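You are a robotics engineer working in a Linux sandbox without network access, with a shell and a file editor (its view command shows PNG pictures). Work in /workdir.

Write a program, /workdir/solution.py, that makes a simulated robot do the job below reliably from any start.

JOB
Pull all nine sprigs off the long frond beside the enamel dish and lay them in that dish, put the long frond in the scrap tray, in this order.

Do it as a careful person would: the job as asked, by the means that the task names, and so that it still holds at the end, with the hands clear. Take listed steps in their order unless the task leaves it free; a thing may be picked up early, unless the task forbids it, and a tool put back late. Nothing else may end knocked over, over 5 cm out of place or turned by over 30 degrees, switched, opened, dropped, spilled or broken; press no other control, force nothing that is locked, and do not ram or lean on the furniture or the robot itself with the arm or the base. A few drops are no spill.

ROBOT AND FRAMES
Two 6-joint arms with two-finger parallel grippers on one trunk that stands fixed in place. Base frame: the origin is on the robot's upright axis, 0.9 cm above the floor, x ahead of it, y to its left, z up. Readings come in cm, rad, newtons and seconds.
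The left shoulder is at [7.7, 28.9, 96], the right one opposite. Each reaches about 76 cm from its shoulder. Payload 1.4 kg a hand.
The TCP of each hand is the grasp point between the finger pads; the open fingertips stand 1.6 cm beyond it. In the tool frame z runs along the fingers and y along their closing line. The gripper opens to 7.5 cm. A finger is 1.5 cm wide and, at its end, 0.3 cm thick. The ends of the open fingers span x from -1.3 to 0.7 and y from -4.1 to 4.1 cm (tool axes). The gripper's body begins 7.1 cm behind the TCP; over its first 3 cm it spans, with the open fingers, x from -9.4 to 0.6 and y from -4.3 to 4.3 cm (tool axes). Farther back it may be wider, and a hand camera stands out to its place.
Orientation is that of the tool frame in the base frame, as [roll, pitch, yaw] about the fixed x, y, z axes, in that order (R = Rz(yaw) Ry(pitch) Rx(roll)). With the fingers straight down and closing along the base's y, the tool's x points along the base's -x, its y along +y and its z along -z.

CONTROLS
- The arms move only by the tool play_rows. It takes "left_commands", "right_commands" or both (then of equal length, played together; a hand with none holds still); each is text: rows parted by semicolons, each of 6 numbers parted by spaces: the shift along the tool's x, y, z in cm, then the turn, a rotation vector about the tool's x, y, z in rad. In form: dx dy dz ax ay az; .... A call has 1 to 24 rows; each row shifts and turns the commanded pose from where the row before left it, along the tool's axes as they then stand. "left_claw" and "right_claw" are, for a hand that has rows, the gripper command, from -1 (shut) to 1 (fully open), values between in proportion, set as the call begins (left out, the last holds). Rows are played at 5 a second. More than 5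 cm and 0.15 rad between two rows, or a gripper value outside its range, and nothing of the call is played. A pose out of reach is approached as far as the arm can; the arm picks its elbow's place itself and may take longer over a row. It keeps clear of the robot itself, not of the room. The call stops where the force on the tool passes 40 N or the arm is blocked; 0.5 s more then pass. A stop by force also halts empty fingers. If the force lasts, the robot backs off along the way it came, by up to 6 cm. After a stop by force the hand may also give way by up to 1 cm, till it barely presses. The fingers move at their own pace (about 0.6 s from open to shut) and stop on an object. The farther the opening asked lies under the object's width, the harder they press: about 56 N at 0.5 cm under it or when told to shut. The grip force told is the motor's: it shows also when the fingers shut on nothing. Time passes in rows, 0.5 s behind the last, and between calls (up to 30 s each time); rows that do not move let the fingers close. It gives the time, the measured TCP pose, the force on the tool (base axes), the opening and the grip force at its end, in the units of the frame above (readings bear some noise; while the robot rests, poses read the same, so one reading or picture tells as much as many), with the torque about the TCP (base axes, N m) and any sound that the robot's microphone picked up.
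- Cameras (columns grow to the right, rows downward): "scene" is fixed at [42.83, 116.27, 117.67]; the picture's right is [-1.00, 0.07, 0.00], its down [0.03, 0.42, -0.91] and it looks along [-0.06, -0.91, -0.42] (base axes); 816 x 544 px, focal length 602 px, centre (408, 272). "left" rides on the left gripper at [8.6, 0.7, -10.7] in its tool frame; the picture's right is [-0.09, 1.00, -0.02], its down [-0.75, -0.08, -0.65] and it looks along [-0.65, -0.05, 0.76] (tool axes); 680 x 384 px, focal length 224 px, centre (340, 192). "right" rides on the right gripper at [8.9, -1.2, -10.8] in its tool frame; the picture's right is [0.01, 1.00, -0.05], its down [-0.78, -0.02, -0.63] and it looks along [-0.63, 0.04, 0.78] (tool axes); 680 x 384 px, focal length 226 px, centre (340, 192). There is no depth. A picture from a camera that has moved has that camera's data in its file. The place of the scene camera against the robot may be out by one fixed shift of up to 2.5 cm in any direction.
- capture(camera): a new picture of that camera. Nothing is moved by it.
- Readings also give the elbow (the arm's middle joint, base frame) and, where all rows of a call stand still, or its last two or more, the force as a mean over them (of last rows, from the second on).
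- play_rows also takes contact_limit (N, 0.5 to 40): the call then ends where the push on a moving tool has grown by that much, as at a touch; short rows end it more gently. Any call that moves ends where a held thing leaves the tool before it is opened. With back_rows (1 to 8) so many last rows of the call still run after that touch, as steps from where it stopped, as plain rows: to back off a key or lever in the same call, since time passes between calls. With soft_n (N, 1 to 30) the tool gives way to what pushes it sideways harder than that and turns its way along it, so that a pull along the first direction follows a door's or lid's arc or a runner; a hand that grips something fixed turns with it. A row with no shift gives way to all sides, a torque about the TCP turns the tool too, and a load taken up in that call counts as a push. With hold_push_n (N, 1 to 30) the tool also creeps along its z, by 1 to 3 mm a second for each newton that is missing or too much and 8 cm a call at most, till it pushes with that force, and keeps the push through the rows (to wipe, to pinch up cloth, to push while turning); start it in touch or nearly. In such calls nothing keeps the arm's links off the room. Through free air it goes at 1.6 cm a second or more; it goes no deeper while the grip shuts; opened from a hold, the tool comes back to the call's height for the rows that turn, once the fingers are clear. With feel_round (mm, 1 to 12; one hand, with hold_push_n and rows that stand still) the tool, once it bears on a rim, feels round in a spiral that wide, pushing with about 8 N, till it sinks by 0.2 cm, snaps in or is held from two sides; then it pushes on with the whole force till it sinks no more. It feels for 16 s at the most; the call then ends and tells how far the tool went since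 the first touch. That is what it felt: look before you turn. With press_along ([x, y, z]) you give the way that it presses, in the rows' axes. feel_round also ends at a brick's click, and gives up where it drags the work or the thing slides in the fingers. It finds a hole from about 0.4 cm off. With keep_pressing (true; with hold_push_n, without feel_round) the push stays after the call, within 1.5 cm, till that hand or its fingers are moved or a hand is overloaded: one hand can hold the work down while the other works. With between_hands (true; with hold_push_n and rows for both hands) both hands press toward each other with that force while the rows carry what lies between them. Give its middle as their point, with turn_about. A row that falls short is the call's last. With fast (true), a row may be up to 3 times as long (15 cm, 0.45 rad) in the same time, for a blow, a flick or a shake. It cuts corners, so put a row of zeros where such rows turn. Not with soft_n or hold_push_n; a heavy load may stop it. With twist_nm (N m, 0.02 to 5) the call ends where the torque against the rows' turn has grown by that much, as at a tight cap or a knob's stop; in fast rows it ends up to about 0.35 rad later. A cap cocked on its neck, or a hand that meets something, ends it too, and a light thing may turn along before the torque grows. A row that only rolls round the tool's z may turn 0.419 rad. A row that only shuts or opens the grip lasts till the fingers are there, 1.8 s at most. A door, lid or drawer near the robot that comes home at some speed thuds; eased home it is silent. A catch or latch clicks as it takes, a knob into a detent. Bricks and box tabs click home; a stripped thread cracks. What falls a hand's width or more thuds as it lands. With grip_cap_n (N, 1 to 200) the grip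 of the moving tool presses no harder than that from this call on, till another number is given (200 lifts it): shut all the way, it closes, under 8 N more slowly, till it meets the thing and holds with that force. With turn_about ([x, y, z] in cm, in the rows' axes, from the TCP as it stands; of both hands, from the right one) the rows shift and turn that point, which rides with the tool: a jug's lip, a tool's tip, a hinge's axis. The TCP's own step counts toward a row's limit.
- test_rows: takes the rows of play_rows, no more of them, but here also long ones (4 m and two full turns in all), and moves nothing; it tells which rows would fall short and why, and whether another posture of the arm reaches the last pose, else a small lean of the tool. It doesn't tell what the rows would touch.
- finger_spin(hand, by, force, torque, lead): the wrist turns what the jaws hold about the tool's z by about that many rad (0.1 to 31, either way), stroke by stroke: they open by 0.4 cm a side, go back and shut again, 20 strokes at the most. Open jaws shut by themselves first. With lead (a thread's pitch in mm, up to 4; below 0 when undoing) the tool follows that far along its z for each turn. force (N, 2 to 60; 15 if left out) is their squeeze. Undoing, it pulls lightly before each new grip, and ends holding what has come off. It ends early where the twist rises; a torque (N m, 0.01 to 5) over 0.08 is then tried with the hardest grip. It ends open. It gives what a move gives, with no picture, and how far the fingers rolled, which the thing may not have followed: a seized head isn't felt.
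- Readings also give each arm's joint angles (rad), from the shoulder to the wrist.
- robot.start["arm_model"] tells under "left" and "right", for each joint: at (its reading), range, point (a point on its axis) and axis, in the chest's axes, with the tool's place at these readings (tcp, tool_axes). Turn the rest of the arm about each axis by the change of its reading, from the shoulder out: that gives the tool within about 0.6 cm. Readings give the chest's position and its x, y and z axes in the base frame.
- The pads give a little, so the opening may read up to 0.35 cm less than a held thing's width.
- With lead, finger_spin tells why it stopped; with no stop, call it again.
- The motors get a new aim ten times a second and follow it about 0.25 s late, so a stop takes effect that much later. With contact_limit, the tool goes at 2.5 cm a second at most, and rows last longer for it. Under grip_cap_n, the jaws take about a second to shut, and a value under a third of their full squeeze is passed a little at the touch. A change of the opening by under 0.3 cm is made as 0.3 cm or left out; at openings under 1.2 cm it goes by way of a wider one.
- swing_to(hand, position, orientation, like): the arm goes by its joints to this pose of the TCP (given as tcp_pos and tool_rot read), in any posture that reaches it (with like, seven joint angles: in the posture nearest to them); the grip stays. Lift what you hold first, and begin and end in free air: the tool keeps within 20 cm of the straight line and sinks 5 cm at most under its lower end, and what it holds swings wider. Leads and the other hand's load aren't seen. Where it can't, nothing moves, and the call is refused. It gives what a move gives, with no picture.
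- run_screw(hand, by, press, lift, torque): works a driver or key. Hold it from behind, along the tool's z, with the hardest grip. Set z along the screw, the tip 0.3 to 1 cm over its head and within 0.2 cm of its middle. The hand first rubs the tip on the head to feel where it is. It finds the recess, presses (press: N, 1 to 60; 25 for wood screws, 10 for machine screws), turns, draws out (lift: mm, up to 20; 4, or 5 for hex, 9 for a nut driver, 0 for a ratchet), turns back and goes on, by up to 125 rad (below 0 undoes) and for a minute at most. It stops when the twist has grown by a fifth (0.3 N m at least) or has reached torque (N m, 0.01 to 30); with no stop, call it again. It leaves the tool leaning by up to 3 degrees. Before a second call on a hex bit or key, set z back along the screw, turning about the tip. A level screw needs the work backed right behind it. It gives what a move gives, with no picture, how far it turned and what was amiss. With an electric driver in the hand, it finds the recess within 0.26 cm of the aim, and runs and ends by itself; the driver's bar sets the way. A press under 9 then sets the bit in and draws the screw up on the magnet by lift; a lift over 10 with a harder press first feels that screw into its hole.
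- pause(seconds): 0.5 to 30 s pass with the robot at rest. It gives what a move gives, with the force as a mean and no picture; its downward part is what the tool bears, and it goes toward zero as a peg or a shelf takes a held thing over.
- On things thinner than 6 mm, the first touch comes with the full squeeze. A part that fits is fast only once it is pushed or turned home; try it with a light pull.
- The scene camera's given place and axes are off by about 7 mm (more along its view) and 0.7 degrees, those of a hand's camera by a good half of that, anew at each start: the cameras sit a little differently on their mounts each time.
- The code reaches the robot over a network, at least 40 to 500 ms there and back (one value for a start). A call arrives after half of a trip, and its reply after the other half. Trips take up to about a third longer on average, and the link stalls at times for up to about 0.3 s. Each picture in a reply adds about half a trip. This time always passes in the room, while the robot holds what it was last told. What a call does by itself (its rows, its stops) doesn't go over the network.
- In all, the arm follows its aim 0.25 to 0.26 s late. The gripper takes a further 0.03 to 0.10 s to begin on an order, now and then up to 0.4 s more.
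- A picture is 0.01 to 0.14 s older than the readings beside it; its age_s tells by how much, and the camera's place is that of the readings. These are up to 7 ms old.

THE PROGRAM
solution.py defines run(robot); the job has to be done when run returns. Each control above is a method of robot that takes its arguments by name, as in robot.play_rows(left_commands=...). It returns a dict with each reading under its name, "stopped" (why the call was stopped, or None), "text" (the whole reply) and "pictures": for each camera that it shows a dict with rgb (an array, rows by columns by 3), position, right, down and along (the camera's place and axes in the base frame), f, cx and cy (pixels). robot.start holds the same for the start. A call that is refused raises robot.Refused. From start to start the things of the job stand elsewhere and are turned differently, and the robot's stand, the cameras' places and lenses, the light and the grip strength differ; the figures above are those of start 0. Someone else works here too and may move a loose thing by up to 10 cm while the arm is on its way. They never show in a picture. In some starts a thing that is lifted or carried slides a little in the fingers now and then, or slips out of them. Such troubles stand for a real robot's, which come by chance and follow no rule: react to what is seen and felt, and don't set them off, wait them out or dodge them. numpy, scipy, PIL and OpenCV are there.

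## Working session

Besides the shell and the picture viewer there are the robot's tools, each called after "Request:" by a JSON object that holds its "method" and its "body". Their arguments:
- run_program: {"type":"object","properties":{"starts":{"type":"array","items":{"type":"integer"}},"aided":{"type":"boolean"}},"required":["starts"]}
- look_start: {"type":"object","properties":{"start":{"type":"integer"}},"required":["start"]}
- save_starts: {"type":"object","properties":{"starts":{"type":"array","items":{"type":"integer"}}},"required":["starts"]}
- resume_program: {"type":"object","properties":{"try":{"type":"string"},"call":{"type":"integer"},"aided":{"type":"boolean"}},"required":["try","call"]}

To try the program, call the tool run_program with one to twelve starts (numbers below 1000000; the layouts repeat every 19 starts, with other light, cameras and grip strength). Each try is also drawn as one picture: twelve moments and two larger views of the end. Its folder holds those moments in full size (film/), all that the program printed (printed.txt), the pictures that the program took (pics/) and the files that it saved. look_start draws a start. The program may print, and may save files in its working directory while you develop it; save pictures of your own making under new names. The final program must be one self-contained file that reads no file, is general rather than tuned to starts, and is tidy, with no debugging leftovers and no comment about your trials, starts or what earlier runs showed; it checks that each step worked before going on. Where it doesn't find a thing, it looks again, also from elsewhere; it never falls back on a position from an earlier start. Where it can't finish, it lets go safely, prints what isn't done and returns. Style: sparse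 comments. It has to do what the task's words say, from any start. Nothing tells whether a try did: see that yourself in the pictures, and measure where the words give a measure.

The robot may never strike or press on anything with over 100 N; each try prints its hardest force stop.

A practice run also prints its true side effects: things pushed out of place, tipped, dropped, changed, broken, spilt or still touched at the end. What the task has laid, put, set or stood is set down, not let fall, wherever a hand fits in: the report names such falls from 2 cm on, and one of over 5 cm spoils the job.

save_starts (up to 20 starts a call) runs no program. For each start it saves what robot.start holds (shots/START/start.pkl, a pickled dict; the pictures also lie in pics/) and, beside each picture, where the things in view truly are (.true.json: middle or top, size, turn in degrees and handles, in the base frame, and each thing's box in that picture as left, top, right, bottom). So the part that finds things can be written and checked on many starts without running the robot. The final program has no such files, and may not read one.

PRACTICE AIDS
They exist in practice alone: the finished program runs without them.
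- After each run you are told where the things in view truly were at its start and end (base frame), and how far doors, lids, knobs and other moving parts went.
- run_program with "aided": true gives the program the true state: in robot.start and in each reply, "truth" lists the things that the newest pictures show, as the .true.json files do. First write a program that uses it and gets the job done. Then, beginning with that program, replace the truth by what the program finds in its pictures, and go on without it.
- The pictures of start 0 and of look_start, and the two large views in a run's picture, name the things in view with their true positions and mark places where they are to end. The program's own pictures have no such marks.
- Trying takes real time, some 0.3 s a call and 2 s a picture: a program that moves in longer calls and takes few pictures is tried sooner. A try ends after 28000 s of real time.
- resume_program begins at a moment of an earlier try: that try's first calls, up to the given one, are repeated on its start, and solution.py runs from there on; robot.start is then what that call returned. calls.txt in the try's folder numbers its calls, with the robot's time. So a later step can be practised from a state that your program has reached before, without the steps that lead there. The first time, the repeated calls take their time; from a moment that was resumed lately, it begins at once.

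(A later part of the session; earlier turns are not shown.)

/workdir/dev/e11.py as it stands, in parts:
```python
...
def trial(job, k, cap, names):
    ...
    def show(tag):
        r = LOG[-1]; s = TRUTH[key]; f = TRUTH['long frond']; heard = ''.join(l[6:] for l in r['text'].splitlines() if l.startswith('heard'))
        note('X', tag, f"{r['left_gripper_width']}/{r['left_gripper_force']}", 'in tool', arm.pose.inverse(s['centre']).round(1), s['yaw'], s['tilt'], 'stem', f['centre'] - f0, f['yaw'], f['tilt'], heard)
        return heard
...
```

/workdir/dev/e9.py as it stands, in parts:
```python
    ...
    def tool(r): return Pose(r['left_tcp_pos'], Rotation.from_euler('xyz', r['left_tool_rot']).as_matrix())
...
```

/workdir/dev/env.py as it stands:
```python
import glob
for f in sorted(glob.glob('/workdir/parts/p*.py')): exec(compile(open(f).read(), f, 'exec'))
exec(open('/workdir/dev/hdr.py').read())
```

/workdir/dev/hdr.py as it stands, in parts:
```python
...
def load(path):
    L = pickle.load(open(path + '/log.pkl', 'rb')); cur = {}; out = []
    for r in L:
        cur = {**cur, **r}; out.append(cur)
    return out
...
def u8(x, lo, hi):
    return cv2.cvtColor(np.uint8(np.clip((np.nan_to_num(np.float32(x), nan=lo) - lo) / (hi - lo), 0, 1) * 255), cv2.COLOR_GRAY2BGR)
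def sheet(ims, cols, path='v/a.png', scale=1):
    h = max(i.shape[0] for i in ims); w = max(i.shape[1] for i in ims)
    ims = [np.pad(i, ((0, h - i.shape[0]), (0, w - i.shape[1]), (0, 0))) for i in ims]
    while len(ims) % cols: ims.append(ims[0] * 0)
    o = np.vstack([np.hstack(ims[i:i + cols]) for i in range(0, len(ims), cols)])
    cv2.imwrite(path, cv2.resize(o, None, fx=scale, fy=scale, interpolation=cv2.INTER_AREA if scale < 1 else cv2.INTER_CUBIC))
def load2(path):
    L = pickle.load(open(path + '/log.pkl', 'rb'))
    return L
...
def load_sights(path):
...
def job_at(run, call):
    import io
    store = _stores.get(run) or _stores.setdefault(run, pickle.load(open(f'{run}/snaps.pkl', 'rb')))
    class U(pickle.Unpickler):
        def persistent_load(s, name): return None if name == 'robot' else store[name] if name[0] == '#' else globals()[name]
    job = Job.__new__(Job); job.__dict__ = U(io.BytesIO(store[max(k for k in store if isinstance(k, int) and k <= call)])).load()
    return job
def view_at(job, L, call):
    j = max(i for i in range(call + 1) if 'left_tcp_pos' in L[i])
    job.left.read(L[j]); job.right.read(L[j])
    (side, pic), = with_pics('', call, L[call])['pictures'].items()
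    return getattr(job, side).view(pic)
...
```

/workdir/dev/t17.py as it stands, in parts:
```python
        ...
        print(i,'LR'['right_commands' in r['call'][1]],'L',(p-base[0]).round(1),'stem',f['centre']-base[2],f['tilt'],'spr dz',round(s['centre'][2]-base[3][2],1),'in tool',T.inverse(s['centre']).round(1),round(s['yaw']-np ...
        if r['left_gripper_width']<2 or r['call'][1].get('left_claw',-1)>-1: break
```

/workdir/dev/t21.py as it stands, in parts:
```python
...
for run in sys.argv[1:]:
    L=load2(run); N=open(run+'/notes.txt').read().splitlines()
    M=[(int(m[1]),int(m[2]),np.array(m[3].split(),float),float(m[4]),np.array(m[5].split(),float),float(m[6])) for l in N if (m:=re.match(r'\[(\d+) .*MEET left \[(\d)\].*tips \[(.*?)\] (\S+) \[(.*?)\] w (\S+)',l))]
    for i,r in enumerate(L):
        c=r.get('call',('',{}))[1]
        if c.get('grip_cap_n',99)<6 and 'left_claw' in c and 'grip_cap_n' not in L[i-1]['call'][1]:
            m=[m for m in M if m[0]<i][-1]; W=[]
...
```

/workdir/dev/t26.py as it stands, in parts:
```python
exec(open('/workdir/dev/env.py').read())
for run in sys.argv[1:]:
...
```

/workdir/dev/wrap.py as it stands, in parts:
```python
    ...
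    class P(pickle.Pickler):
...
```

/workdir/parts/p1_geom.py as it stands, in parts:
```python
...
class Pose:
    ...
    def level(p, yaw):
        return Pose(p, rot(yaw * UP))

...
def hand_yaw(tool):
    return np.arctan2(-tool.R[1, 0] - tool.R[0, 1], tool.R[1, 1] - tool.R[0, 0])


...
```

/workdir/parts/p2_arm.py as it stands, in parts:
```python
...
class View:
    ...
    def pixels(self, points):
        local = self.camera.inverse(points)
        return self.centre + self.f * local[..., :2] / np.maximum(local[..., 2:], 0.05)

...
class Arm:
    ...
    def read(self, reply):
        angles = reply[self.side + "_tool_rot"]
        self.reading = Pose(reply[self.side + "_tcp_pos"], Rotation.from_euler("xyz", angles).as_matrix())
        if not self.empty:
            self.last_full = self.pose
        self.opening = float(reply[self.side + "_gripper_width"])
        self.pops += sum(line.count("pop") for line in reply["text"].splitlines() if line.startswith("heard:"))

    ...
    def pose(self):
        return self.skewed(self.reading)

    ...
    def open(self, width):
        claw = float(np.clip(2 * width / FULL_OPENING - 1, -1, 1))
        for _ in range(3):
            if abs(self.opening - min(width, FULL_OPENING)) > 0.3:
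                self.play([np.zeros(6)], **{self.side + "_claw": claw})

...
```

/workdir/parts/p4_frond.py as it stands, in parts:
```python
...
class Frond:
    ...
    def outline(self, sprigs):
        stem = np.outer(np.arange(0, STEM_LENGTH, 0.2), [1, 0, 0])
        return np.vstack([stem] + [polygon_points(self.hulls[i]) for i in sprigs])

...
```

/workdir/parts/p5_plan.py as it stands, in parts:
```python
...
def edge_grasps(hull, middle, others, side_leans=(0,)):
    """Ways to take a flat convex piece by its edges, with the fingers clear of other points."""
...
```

Request:
{"method": "run_program", "body": {"starts": [82], "aided": true}}

```text
start 82: the program ran to its end; ended at 6 s after 48 calls; force stops 0; side effects: none; picture: runs/029_start82/film.png
truly, at the start (base frame, cm): enamel dish middle [35.3, 18.7, 75.6], turned 100.0 degrees; leafy sprig middle [52.2, -27.5, 75.0], turned 111.0 degrees; leafy sprig middle [44.1, -31.1, 75.0], turned 111.0 degrees; leafy sprig middle [49.1, -20.6, 75.0], turned 111.0 degrees; leafy sprig middle [41.5, -23.9, 75.0], turned 111.0 degrees; leafy sprig middle [45.9, -13.5, 75.0], turned 111.0 degrees; leafy sprig middle [39.3, -15.8, 75.0], turned 111.0 degrees; leafy sprig middle [43.4, -7.4, 75.0], turned 111.0 degrees; leafy sprig middle [37.2, -9.2, 75.0], turned 111.0 degrees; leafy sprig middle [38.0, -3.4, 75.0], turned 111.0 degrees; long frond middle [45.5, -22.2, 74.4], turned 111.0 degrees; scrap tray top [35.4, 56.9, 74.5], turned 112.0 degrees; steel bowl middle [66.0, 30.5, 80.7], turned 97.0 degrees
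truly, at the end (base frame, cm): enamel dish middle [35.3, 18.7, 75.6], turned 100.0 degrees; leafy sprig middle [52.2, -27.5, 75.0], turned 111.0 degrees; leafy sprig middle [44.1, -31.1, 75.0], turned 111.0 degrees; leafy sprig middle [49.1, -20.6, 75.0], turned 111.0 degrees; leafy sprig middle [41.5, -23.9, 75.0], turned 111.0 degrees; leafy sprig middle [45.9, -13.5, 75.0], turned 111.0 degrees; leafy sprig middle [39.3, -15.8, 75.0], turned 111.0 degrees; leafy sprig middle [43.4, -7.4, 75.0], turned 111.0 degrees; leafy sprig middle [37.2, -9.2, 75.0], turned 111.0 degrees; leafy sprig middle [38.0, -3.4, 75.0], turned 111.0 degrees; long frond middle [45.5, -22.2, 74.4], turned 111.0 degrees; scrap tray top [35.4, 56.9, 74.5], turned 112.0 degrees; steel bowl middle [66.0, 30.5, 80.7], turned 97.0 degrees
left hand would fall short: row 15, 16, 17, 18 (row 15: the arm would meet the robot's body; short by 1.1 cm and 0.0 rad; no clear posture reaches the last pose from here)
left 0 ["z76: 13.1 t's body", "z82: 18.2 t's body", 'z88: -', 'z94: -', 'z102: -', 'z110: -']
left 10 ["z76: 13.1 t's body", "z82: 18.2 t's body", 'z88: -', 'z94: -', 'z102: -', 'z110: -']
left 20 ["z76: 13.1 t's body", "z82: 18.2 t's body", "z88: 10.2 t's body", 'z94: -', 'z102: -', 'z110: -']
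left 30 ["z76: 13.1 t's body", "z82: 18.3 t's body", "z88: 12.2 t's body", "z94: 14.8 t's body", "z102: 10.7 t's body", 'z110: -']
left 40 ["z76: 13.0 t's body", "z82: 18.4 t's body", 'z88: -', 'z94: -', 'z102: -', 'z110: -']
left 50 ['z76: -', 'z82: -', 'z88: -', 'z94: -', 'z102: -', 'z110: -']
right -20 ["z76: 13.3 t's body", "z82: 18.3 t's body", "z88: 10.0 t's body", 'z94: -', 'z102: -', 'z110: -']
right -40 ["z76: 13.1 t's body", "z82: 18.3 t's body", 'z88: -', 'z94: -', 'z102: -', 'z110: -']
```

```bash
cd /workdir; cat > dev/t27.py <<'E'
exec(open('/workdir/dev/env.py').read())
import re
L,F,S,views=load_sights(sys.argv[1])
grid,green,leafy=F.debug;k=2.6
im=np.where(leafy[...,None],cv2.applyColorMap(np.uint8(grid[...,2]/2.4*255),cv2.COLORMAP_JET),u8(green,-.1,.6)//2)
im=cv2.resize(im,None,fx=k,fy=k)
px=lambda p:np.int32((np.asarray(p)[...,:2]-grid[0,0,:2])*14*k)
for i,h in enumerate(F.hulls):
    cv2.polylines(im,[px(h)],True,(255,255,255))
    if len(sys.argv)==2:
        G=sorted(edge_grasps(h,F.leaves[i].mean(0)[:2],F.outline(range(i))),key=lambda g:g.cost)
        print(i,[(round(np.degrees(hand_yaw(g.tool))),round(float(g.cost),1),round(float(g.width),1)) for g in G if g.tool.R[2,2]==G[0].tool.R[2,2] and hand_yaw(g.tool)<=0])
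        for g in G[:1]:
            for s in(-1,1): cv2.polylines(im,[px(g.tool([[x,s*g.width/2,1.6] for x in(-1.3,.7)]))],False,(0,255,0),2)
for run in sys.argv[2:]:
    L=load2(run); N=open(run+'/notes.txt').read().splitlines()
    M=[(int(m[1]),int(m[2]),np.array(m[3].split(),float),float(m[4]),float(m[6])) for l in N if (m:=re.match(r'\[(\d+) .*MEET left \[(\d)\].*tips \[(.*?)\] (\S+) \[(.*?)\] w (\S+)',l))]
    for i,r in enumerate(L):
        c=r.get('call',('',{}))[1]
        if c.get('grip_cap_n',99)<6 and 'left_claw' in c:
            m=[m for m in M if m[0]<i][-1];W=[]
            for q in L[i:]:
                if q['call'][1].get('left_claw',-1)>-1: break
                if 'left_gripper_width' in q: W.append(q['left_gripper_width'])
            col=(0,0,255) if min(W[:5])<2 else (0,255,255) if W[0]-min(W[:6])>.25 else (0,255,0);P=Pose.level(m[2],np.radians(m[3]))
            for s in(-1,1): cv2.polylines(im,[px(P([[x,s*(m[4]/2+np.random.rand()*.4),0] for x in(-.7,1.3)]))],False,col,1)
cv2.imwrite('v/a.png',im[::-1])
E
python3 dev/t27.py runs/023_start84 runs/023* runs/028*
```

```text
(no output)
```

View /workdir/v/a.png

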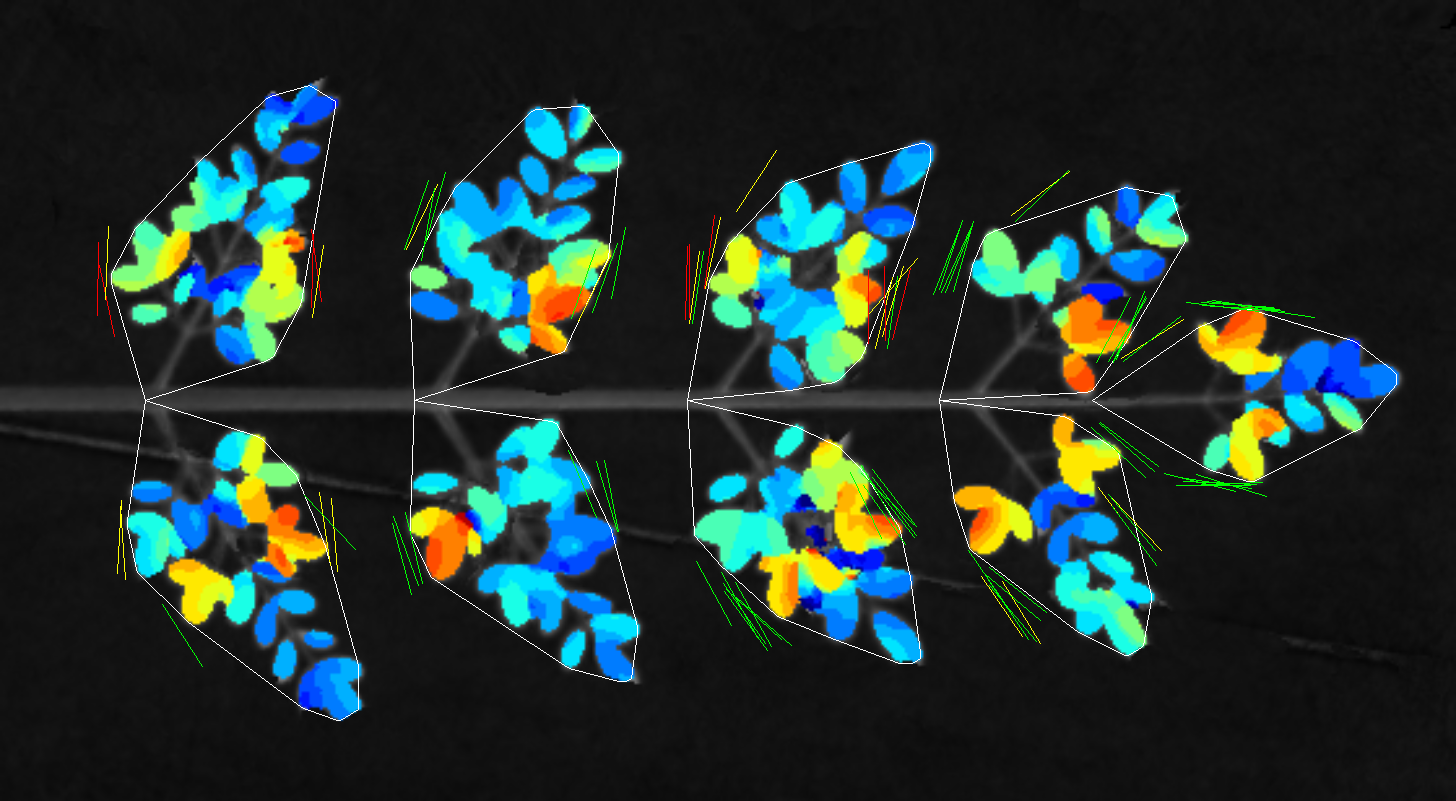

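```bash
cd /workdir; grep -h STRAY runs/023*/notes.txt | cut -c1-100; cat > dev/t28.py <<'E'
exec(open('/workdir/dev/env.py').read())
ims=[]
for a in sys.argv[1:]:
    run,c=a.split('/');run='runs/'+run;c=int(c);L=load2(run);job=job_at(run,c);v=view_at(job,L,c)
    im=v.rgb[...,::-1].copy()
    for p in v.pixels(job.dish.pose(job.dish.edge)): cv2.circle(im,tuple(np.int32(p)),1,(0,0,255),-1)
    for x in range(-70,-10,5):
        for y in(-15,0,15): cv2.circle(im,tuple(np.int32(v.pixels(job.site.strip([x,y,0])))),1,(255,0,255),-1)
    ims.append(im)
sheet(ims,2,scale=1.1)
E
python3 dev/t28.py $(for r in 023_start81 023_start84; do grep STRAY runs/$r/notes.txt | head -3 | sed -E "s/^\[([0-9]+) .*/$r\/\1/"; done)
```

```text
[299 524s] STRAY left [-61.95  16.52   0.69] 700 108
[402 662s] STRAY left [-64.06   4.06   0.77] 581 108
[430 716s] STRAY right [15.05  5.51  0.9 ] 367 27
[433 725s] STRAY right [14.98  5.44  0.9 ] 395 27
[436 734s] STRAY right [15.11  5.45  0.9 ] 382 36
[439 743s] STRAY right [15.03  5.46  0.9 ] 404 27
[442 752s] STRAY right [15.06  5.46  0.9 ] 386 27
[445 762s] STRAY right [15.01  5.38  0.9 ] 385 27
```

View /workdir/v/a.png

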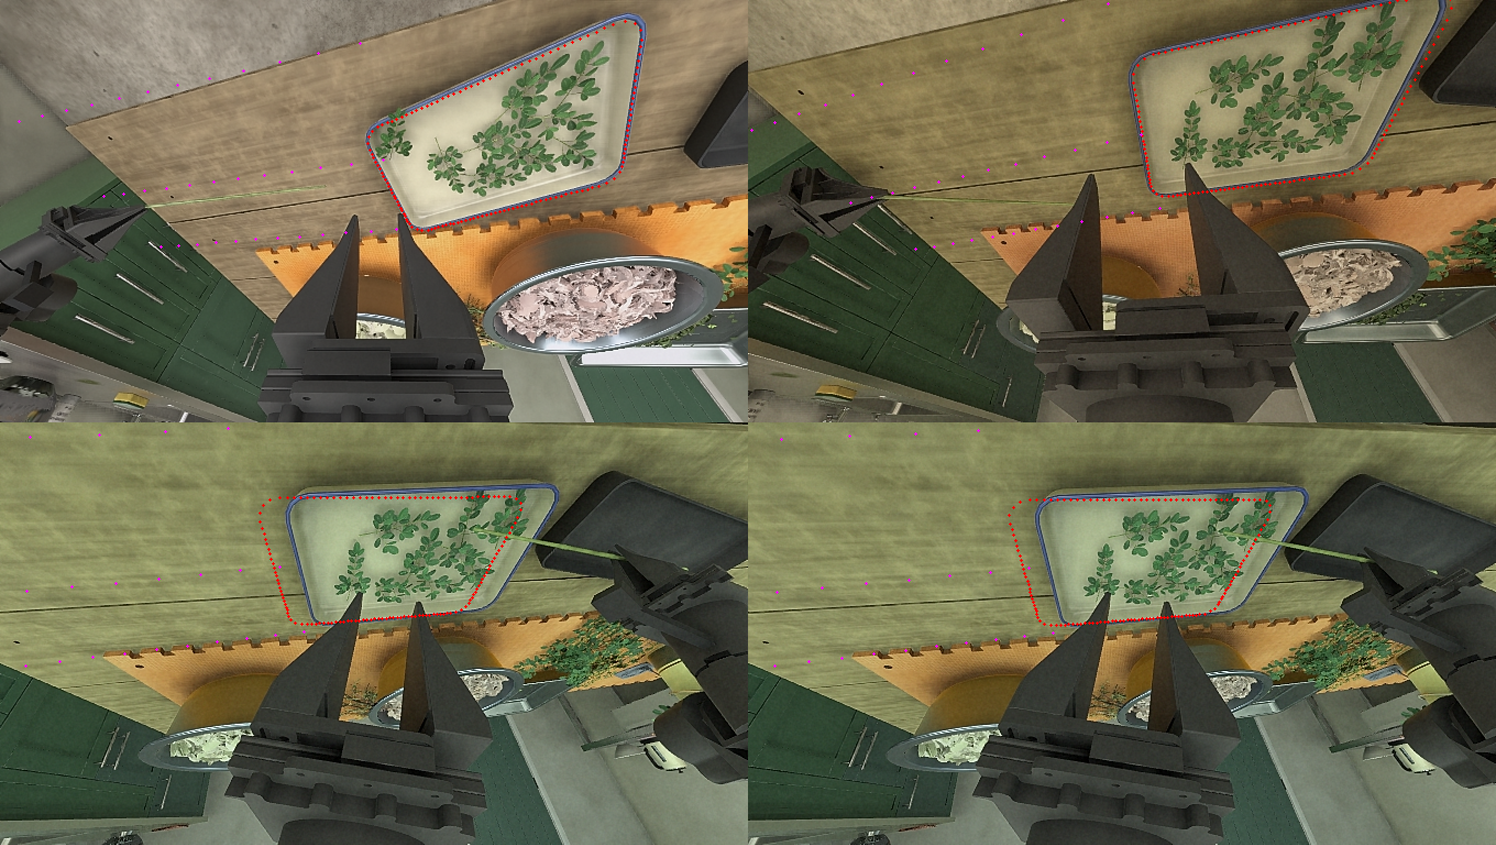

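```bash
cd /workdir; mkdir -p old/v3; cp parts/* old/v3/; cat dev/ed.py; cat dev/t12.py; cat dev/mock.py
```

```text
def edit(name, *pairs):
    import glob
    p=glob.glob(f'/workdir/parts/{name}*')[0] if '/' not in name else name; s=open(p).read()
    for a,b in zip(pairs[::2],pairs[1::2]):
        if isinstance(a,tuple):
            i=s.index(a[0]); j=s.index(a[1],i); s=s[:i]+b+s[j:]
        else:
            assert s.count(a)==1,(s.count(a),a); s=s.replace(a,b)
    open(p,'w').write(s)
exec(open('/workdir/dev/env.py').read())
L,F,S,views=load_sights('runs/011_start7')
def layout(s,rng=None):
    start=pickle.load(open(f'shots/{s}/start.pkl','rb'));start.setdefault('text','')
    T={}
    for f in glob.glob(f'shots/{s}/pics/*.true.json'):
        j=json.load(open(f))
        for t in (j if isinstance(j,list) else j.get('things',j)): T[t['name']]=t
    c=lambda t:np.array(t.get('centre') or t.get('top'))
    z=c(T['enamel dish'])[2]-1.5;P=lambda n:Pose.level(np.r_[c(T[n])[:2],z],np.radians(T[n]['yaw']))
    site=Site();site.dish.pose=P('enamel dish');site.tray.pose=P('scrap tray');fr=P('long frond')
    site.strip=Pose.level(site.dish.pose.p,np.arctan2(*(site.tray.pose.p-fr.p)[1::-1]))
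    return Arm(Fake(start),'left'),Arm(Fake(start),'right'),site,fr@Pose([-16.5,0,0])
if sys.argv[0].endswith('t12.py'):
  ims=[]
  for s in map(int,sys.argv[1:]):
    l,r,site,fr=layout(s);t0=time.time();D=site.dish
    g=min([g for g in butt_grasps() if r.slack(fr@g.tool)>.04],key=lambda g:g.cost)
    o=[f"{s} hold {g.tips[0]:.1f} {g.tool.R[:,2]}"];hold=g.tool;im=np.zeros((240,240,3),np.uint8)
    for i in range(8,-1,-1):
        att=list(range(i+1));G=edge_grasps(F.hulls[i],F.leaves[i].mean(0)[:2],F.outline(att[:-1]),(0,-.15,.15,-.3,.3))
        p=site.plan_meeting(r,hold.inverse,l,G,F.outline(att))
        if i<4 and (p is None or p[0]>12):
            o.append(f"REGRIP({p and round(p[0],1)})")
            a=site.plan_meeting(r,hold.inverse,l,air_grasps([F.outline(att)[165:,0].max()+5],(.3,.5)),F.outline(att))
            b=a and site.plan_meeting(l,a[2].tool.inverse,r,air_grasps([2.1],(-.85,-.7,-.55)),F.outline(att))
            o.append(f"{a and round(a[0],1)} {b and round(b[0],1)}")
            if b: hold=b[2].tool
            p=site.plan_meeting(r,hold.inverse,l,G,F.outline(att))
        if p is None: o.append(f"{i} NONE");break
        gr=p[2];ap=min(HandShape(gr.opening).distance(gr.tool.shifted(k*UP),hold(HandShape(.6).points)) for k in (0,4))
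        o.append(f"{i}:{p[0]:.1f}"+(f" at{D.pose.inverse(p[1](gr.tips))[:2].round()} fy{np.degrees(p[1].yaw):.0f} y{np.degrees(hand_yaw(gr.tool)):.0f} s{gr.tool.R[2,1]:.2f} ap{ap:.1f}" if i<2 else '')+(f" rest{D.pose.inverse(site.plan_rest(r,hold)([33,0,0]))[:2].round()}" if i in (0,8) else ''))
        t=site.plan_laying(l,gr,F.hulls[i])
        if t is None: o.append('NOLAY');continue
        pl=t@gr.tool.inverse;c=np.round((pl(F.leaves[i])[:,:2]+24)*5).astype(int)
        D.leafy[c[:,1],c[:,0]]=1;D.free=cv2.distanceTransform(1-cv2.morphologyEx(np.uint8(D.leafy),cv2.MORPH_CLOSE,disc(4)),cv2.DIST_L2,5)/5
        im[c[:,1],c[:,0]]=(0,150,0);cv2.polylines(im,[np.int32((pl(lifted(F.hulls[i]))[:,:2]+24)*5)],True,(255,255,255) if i>1 else (0,0,255))
    cv2.polylines(im,[np.int32((D.edge[:,:2]+24)*5)],True,(255,0,0));ims.append(im[60:180,40:200])
    a=site.plan_meeting(r,hold.inverse,l,[g for g in air_grasps((16.5,19),(.3,.15,.45)) if site.plan_scrapping(l,g.tool)],F.outline([]))
    o.append(f"stem {a and (round(a[0],1),D.pose.inverse(a[1](a[2].tips))[:2].round(),site.plan_scrapping(l,a[2].tool).R[:,2])} {time.time()-t0:.0f}s".replace('np.float64','').replace('array',''))
    print(*o,sep=' | ',flush=True)
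  sheet(ims,5,scale=2)
# logic-level mock: true perception, kinematic grasping, clearance checks
exec(open('/workdir/dev/t12.py').read())
import traceback,functools
STATE={};VERB=[False]
def truth_error(*a,**k): return ''
def note(*a):
    if VERB[0] or str(a[0]).split()[0] in('SETBACK','FAILED','ATTACHED','STRAY'): print('   ',W.step,*a)
    if a[0]=='==': W.step=a[1];W.steps.append(a[1])
class World:
    class Refused(Exception): pass
    def __init__(s,n,faults):
        s.start=pickle.load(open(f'shots/{n}/start.pkl','rb'));s.start.setdefault('text','')
        l,r,s.site,fr=layout(n);s.arm={'left':l,'right':r};s.pose={k:a.reading for k,a in s.arm.items()};s.w={'left':7.5,'right':7.5}
        s.frond=fr;s.z=fr.p[2];s.holds={};s.loose={};s.carry={};s.t=0;s.calls=0;s.pics=0;s.step='';s.steps=[];s.seen={};s.faults=faults;s.rng=np.random.default_rng(n)
    att=property(lambda s:[i for i in range(9) if i not in s.loose])
    def flag(s,what,v,lim):
        k=(s.step,what)
        if v<lim-1.5 and '-f' in sys.argv: print('FLAG',k,round(v,1),*[(n,s.site.strip.inverse(P.p).round(1),round(np.degrees(hand_yaw(P))),P.R[:,2].round(2)) for n,P in s.pose.items()])
        if v<lim: s.seen[k]=min(s.seen.get(k,9),round(float(v),2))
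    def drop(s):
        p=s.site.resting_pose(s.frond);s.frond=p
    def check(s,side):
        P=s.pose[side];H=HandShape(s.w[side]);o='left' if side=='right' else 'right';HO=HandShape(s.w[o])
        s.flag('reach '+side,s.arm[side].chain.slack(P.p,P.R),-.02)
        s.flag('hands',min(H.distance(P,s.pose[o](HO.points)),HO.distance(s.pose[o],P(H.points))),2)
        s.flag('bench '+side,P(H.points)[:,2].min()-s.z,-.5)
        rims=np.vstack([v.pose(v.edge) for v in(s.site.dish,s.site.tray)]);s.flag('rim '+side,min(H.distance(P,rims),np.linalg.norm(rims-P(FINGERTIP),axis=1).min()),.3)
        pts=s.frond(F.outline(s.att)[::8]+.5*UP)
        for name,q in (('bowl '+side,P(H.points)),('bowl frond',pts)):
            a,b,c=s.site.strip.inverse(q).T;s.flag(name,np.where((a>-25)&(c<14),b+np.interp(c,(4,9),(14,11)),9).min(),-.5)
        for k in s.pose:
            if k not in s.holds: 
                h=HandShape(s.w[k]);h.low,h.high=h.low[2:],h.high[2:];s.flag('frond-'+k,h.distance(s.pose[k],pts),1.2)
        if s.holds: s.flag('front',-s.site.strip.inverse(s.frond([[15,0,0]]+[F.leaves[i].mean(0) for i in s.att]))[:,1].max(),-11)
        if s.holds: s.flag('frond-rim',np.linalg.norm(pts[:,None]-rims,axis=2).min(),1.2)
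    def play_rows(s,grip_cap_n=None,**kw):
        side='left' if 'left_commands' in kw else 'right';text='';stop=None;s.calls+=1;s.t+=.7
        for f in list(s.faults):
            if f(s,side): s.faults.remove(f)
        for row in np.array([r.split() for r in kw[side+'_commands'].split(';')],float):
            assert np.linalg.norm(row[:3])<=5 and np.linalg.norm(row[3:])<=.15,row
            s.cmd=getattr(s,'cmd',dict(s.pose));P=s.cmd[side]=s.cmd[side]@Pose(row[:3],rot(row[3:]));s.t+=.2
            low=P([[-1.3,0,1.6],[.7,0,1.6]])[:,2].min();floor=s.z+.4*any(v.edge_distance(v.pose.inverse(P.p))<0 for v in(s.site.dish,s.site.tray))
            P=s.pose[side]=P.shifted(max(floor-low,0)*UP)
            if side in s.holds:
                if len(s.holds)>1: s.flag('tug',-np.abs(row).max(),-.01)
                s.frond=P@s.holds[side]
            if side in s.carry:
                i,h=s.carry[side]
                if i not in s.loose and row.any(): text='heard: pop'
                if row.any(): s.loose[i]=P@h
            s.check(side)
        if side+'_claw' in kw:
            w=(kw[side+'_claw']+1)*3.75;P=s.pose[side];tip=s.frond.inverse(P(FINGERTIP))
            if w>0:
                s.w[side]=w
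                if s.holds.pop(side,None) and not s.holds: s.flag('fall',s.z-s.frond(STEM_MIDDLE)[2],-2.4);s.drop()
                if side in s.carry: s.let(side)
            elif side not in s.holds and side not in s.carry:
                s.w[side]=0
                d=[np.linalg.norm(s.loose.get(i,s.frond)(F.leaves[i].mean(0))-P(FINGERTIP)) for i in range(9)];i=int(np.argmin(d))
                if abs(tip[1])<1 and -2.5<tip[2]<1 and 0<tip[0]<33: s.holds[side]=P.inverse@s.frond;s.w[side]=.45
                elif d[i]<2.8: s.carry[side]=(i,P.inverse@s.loose.get(i,s.frond));s.w[side]=3.8
        out={'stopped':stop,'text':text}
        for k,P in s.pose.items(): out.update({k+'_tcp_pos':P.p,k+'_tool_rot':Rotation.from_matrix(P.R).as_euler('xyz'),k+'_gripper_width':s.w[k]})
        return out
    def let(s,side):
        i,_=s.carry.pop(side)
        if i in s.loose: s.loose[i]=Pose.level(lifted(s.loose[i].p[:2],s.z),s.loose[i].yaw)
    def capture(s,camera): s.pics+=1;return {'pictures':{camera:None}}
class MView:
    leaf=None
    def __init__(s,arm): s.tool=arm.pose;s.camera=arm.pose@arm.mount;s.wrist_axes=np.eye(3)
    def unhidden(s,x): return x
    def sample(s,image,grid):
        from scipy.spatial import cKDTree
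        if not W.loose: return np.zeros(grid.shape[:2])
        P=np.vstack([p(F.leaves[i]) for i,p in W.loose.items()]);return np.float32(cKDTree(P[:,:2]).query(grid[...,:2],distance_upper_bound=.1)[0]<.1)
Arm.view=lambda s,p:MView(s);Arm.calibrate=lambda s,v:v
true_of=lambda v:(W.site.dish if isinstance(v,Dish) else W.site.tray).pose
Vessel.find=lambda s,*a:true_of(s);Vessel.fit=lambda s,*a:true_of(s);Dish.mark_clutter=lambda *a:None
def spot_frond(view,near,sprigs,yaw=None): note('spot',near,W.frond(STEM_MIDDLE));return W.frond if np.linalg.norm(W.frond(STEM_MIDDLE)-near)<20 else None
def _init(s,v,r): s.leaves,s.hulls,s.skew,s.pose=F.leaves,F.hulls,np.zeros(3),W.frond
Frond.__init__=_init;Frond.last=[np.zeros(6)]
Frond.track=lambda s,v,pose,*a:(W.frond,1.) if np.linalg.norm(pose(STEM_MIDDLE)-W.frond(STEM_MIDDLE))<3 else (pose,.3)
Frond.leafiness=lambda s,v,p:np.array([.7*(i not in W.loose) for i in range(9)])
def when(step,count,calls,act):
    st={'n':0}
    def f(s,side):
        if s.step==step and s.steps.count(step)==count:
            st['n']+=1
            if st['n']>calls: act(s);return True
    return f
def slip(s):
    for k in s.holds: s.w[k]=0
    s.holds.clear();s.drop()
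def slip_sprig(s):
    for k in list(s.carry): s.let(k);s.w[k]=0
def nudge(what,d):
    def act(s):
        if what=='frond': s.frond=s.frond.shifted(lifted(d))
        else: getattr(s.site,what).pose=getattr(s.site,what).pose.shifted(lifted(d))
    return act
def shed(i):
    def act(s): s.loose[i]=Pose.level(lifted(s.frond.p[:2],s.z),s.frond.yaw)
    return act
FAULTS=dict(none=lambda:[],nudge=lambda:[when('pick_up_frond',1,1,nudge('frond',[-5,-4])),when('lay',1,3,nudge('dish',[-4,4])),when('scrap_stem',1,3,nudge('tray',[2,9]))],
  slip=lambda:[when('pluck',1,1,slip),when('pluck',9,7,slip),when('lay',3,1,slip_sprig),when('scrap_stem',1,3,slip)],
  shed=lambda:[when('pluck',1,0,shed(1)),when('pluck',1,1,shed(8)),when('take_stem_over',1,0,slip)])
args=sys.argv[1:];VERB[0]='-v' in args
for n in [int(a) for a in args[1:] if a[0]!='-']:
    W=World(n,FAULTS[args[0]]());t0=time.time()
    try: run(W)
    except Exception: traceback.print_exc()
    D=W.site.dish;T=W.site.tray
    print(n,'in dish',sum(D.edge_distance(D.pose.inverse(p(F.leaves[i]))).max()<0 for i,p in W.loose.items()),'stem',T.edge_distance(T.pose.inverse(W.frond([[0,0,0],[33,0,0]]))).max().round(1),'regrips',W.steps.count('take_butt_back'),f"{W.t:.0f}s {W.calls} calls {W.pics} pics cpu {time.time()-t0:.0f}",*[f"{a}/{b}:{v}" for (a,b),v in W.seen.items()],flush=True)
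```

```bash
cd /workdir; python3 - <<'E'
import json,glob,numpy as np
R=[]
for s in range(39):
    T={}
    for f in glob.glob(f'shots/{s}/pics/*.true.json'):
        j=json.load(open(f))
        for t in (j if isinstance(j,list) else j.get('things',j)): T[t['name']]=t
    if T: R.append(T['long frond']['size']+T['scrap tray']['size'][:2]+T['enamel dish']['size'])
R=np.array(R);print(len(R),R.min(0),R.max(0))
E
for r in runs/023*; do grep -e learnt\ ERR -e '^\[[0-9]* [0-9]*s\] dish' -e 'stem \[' $r/notes.txt | cut -d']' -f2- | tr '\n' ' '; echo; done
```

```text
39 [33.   0.6  0.6 36.6 10.6 29.  20.   3. ] [33.   0.6  0.6 36.6 10.6 29.  20.   3. ]
 dish ERR [0.23 0.71 0.23] yaw 2.2 truetilt 0     stem [-0.1 -1.8  0.3] 0.15 0.16  learnt ERR [-0.12 -0.28  0.05] yaw 0.4 truetilt 0 
 dish ERR [ 0.1  -0.77  0.61] yaw 0.3 truetilt 0     stem [ 0.25 -0.65  0.3 ] 0.2 0.27  learnt ERR [ 0.03 -0.6   0.1 ] yaw -0.7 truetilt 0 
 dish ERR [-0.14 -0.2   0.11] yaw 1.1 truetilt 0     stem [-1.05 -2.05  0.3 ] 0.19 0.23  learnt ERR [-0.31 -0.52 -0.35] yaw 0.6 truetilt 0 
 dish ERR [-0.11 -0.46 -0.17] yaw -0.4 truetilt 0     stem [-0.9   1.05  0.3 ] 0.19 0.22  learnt ERR [-0.06 -0.21 -0.25] yaw 0.3 truetilt 0 
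 dish ERR [ 0.15 -0.19  0.04] yaw -1.7 truetilt 0     stem [-0.95  2.5   0.3 ] 0.17 0.18  learnt ERR [0.94 0.21 0.03] yaw 1.2 truetilt 0 
 dish ERR [ 0.02 -0.19  0.19] yaw 1.4 truetilt 0     stem [-0.55 -0.8   0.3 ] 0.13 0.14  learnt ERR [-0.12 -0.52 -0.06] yaw 0.6 truetilt 0 
```

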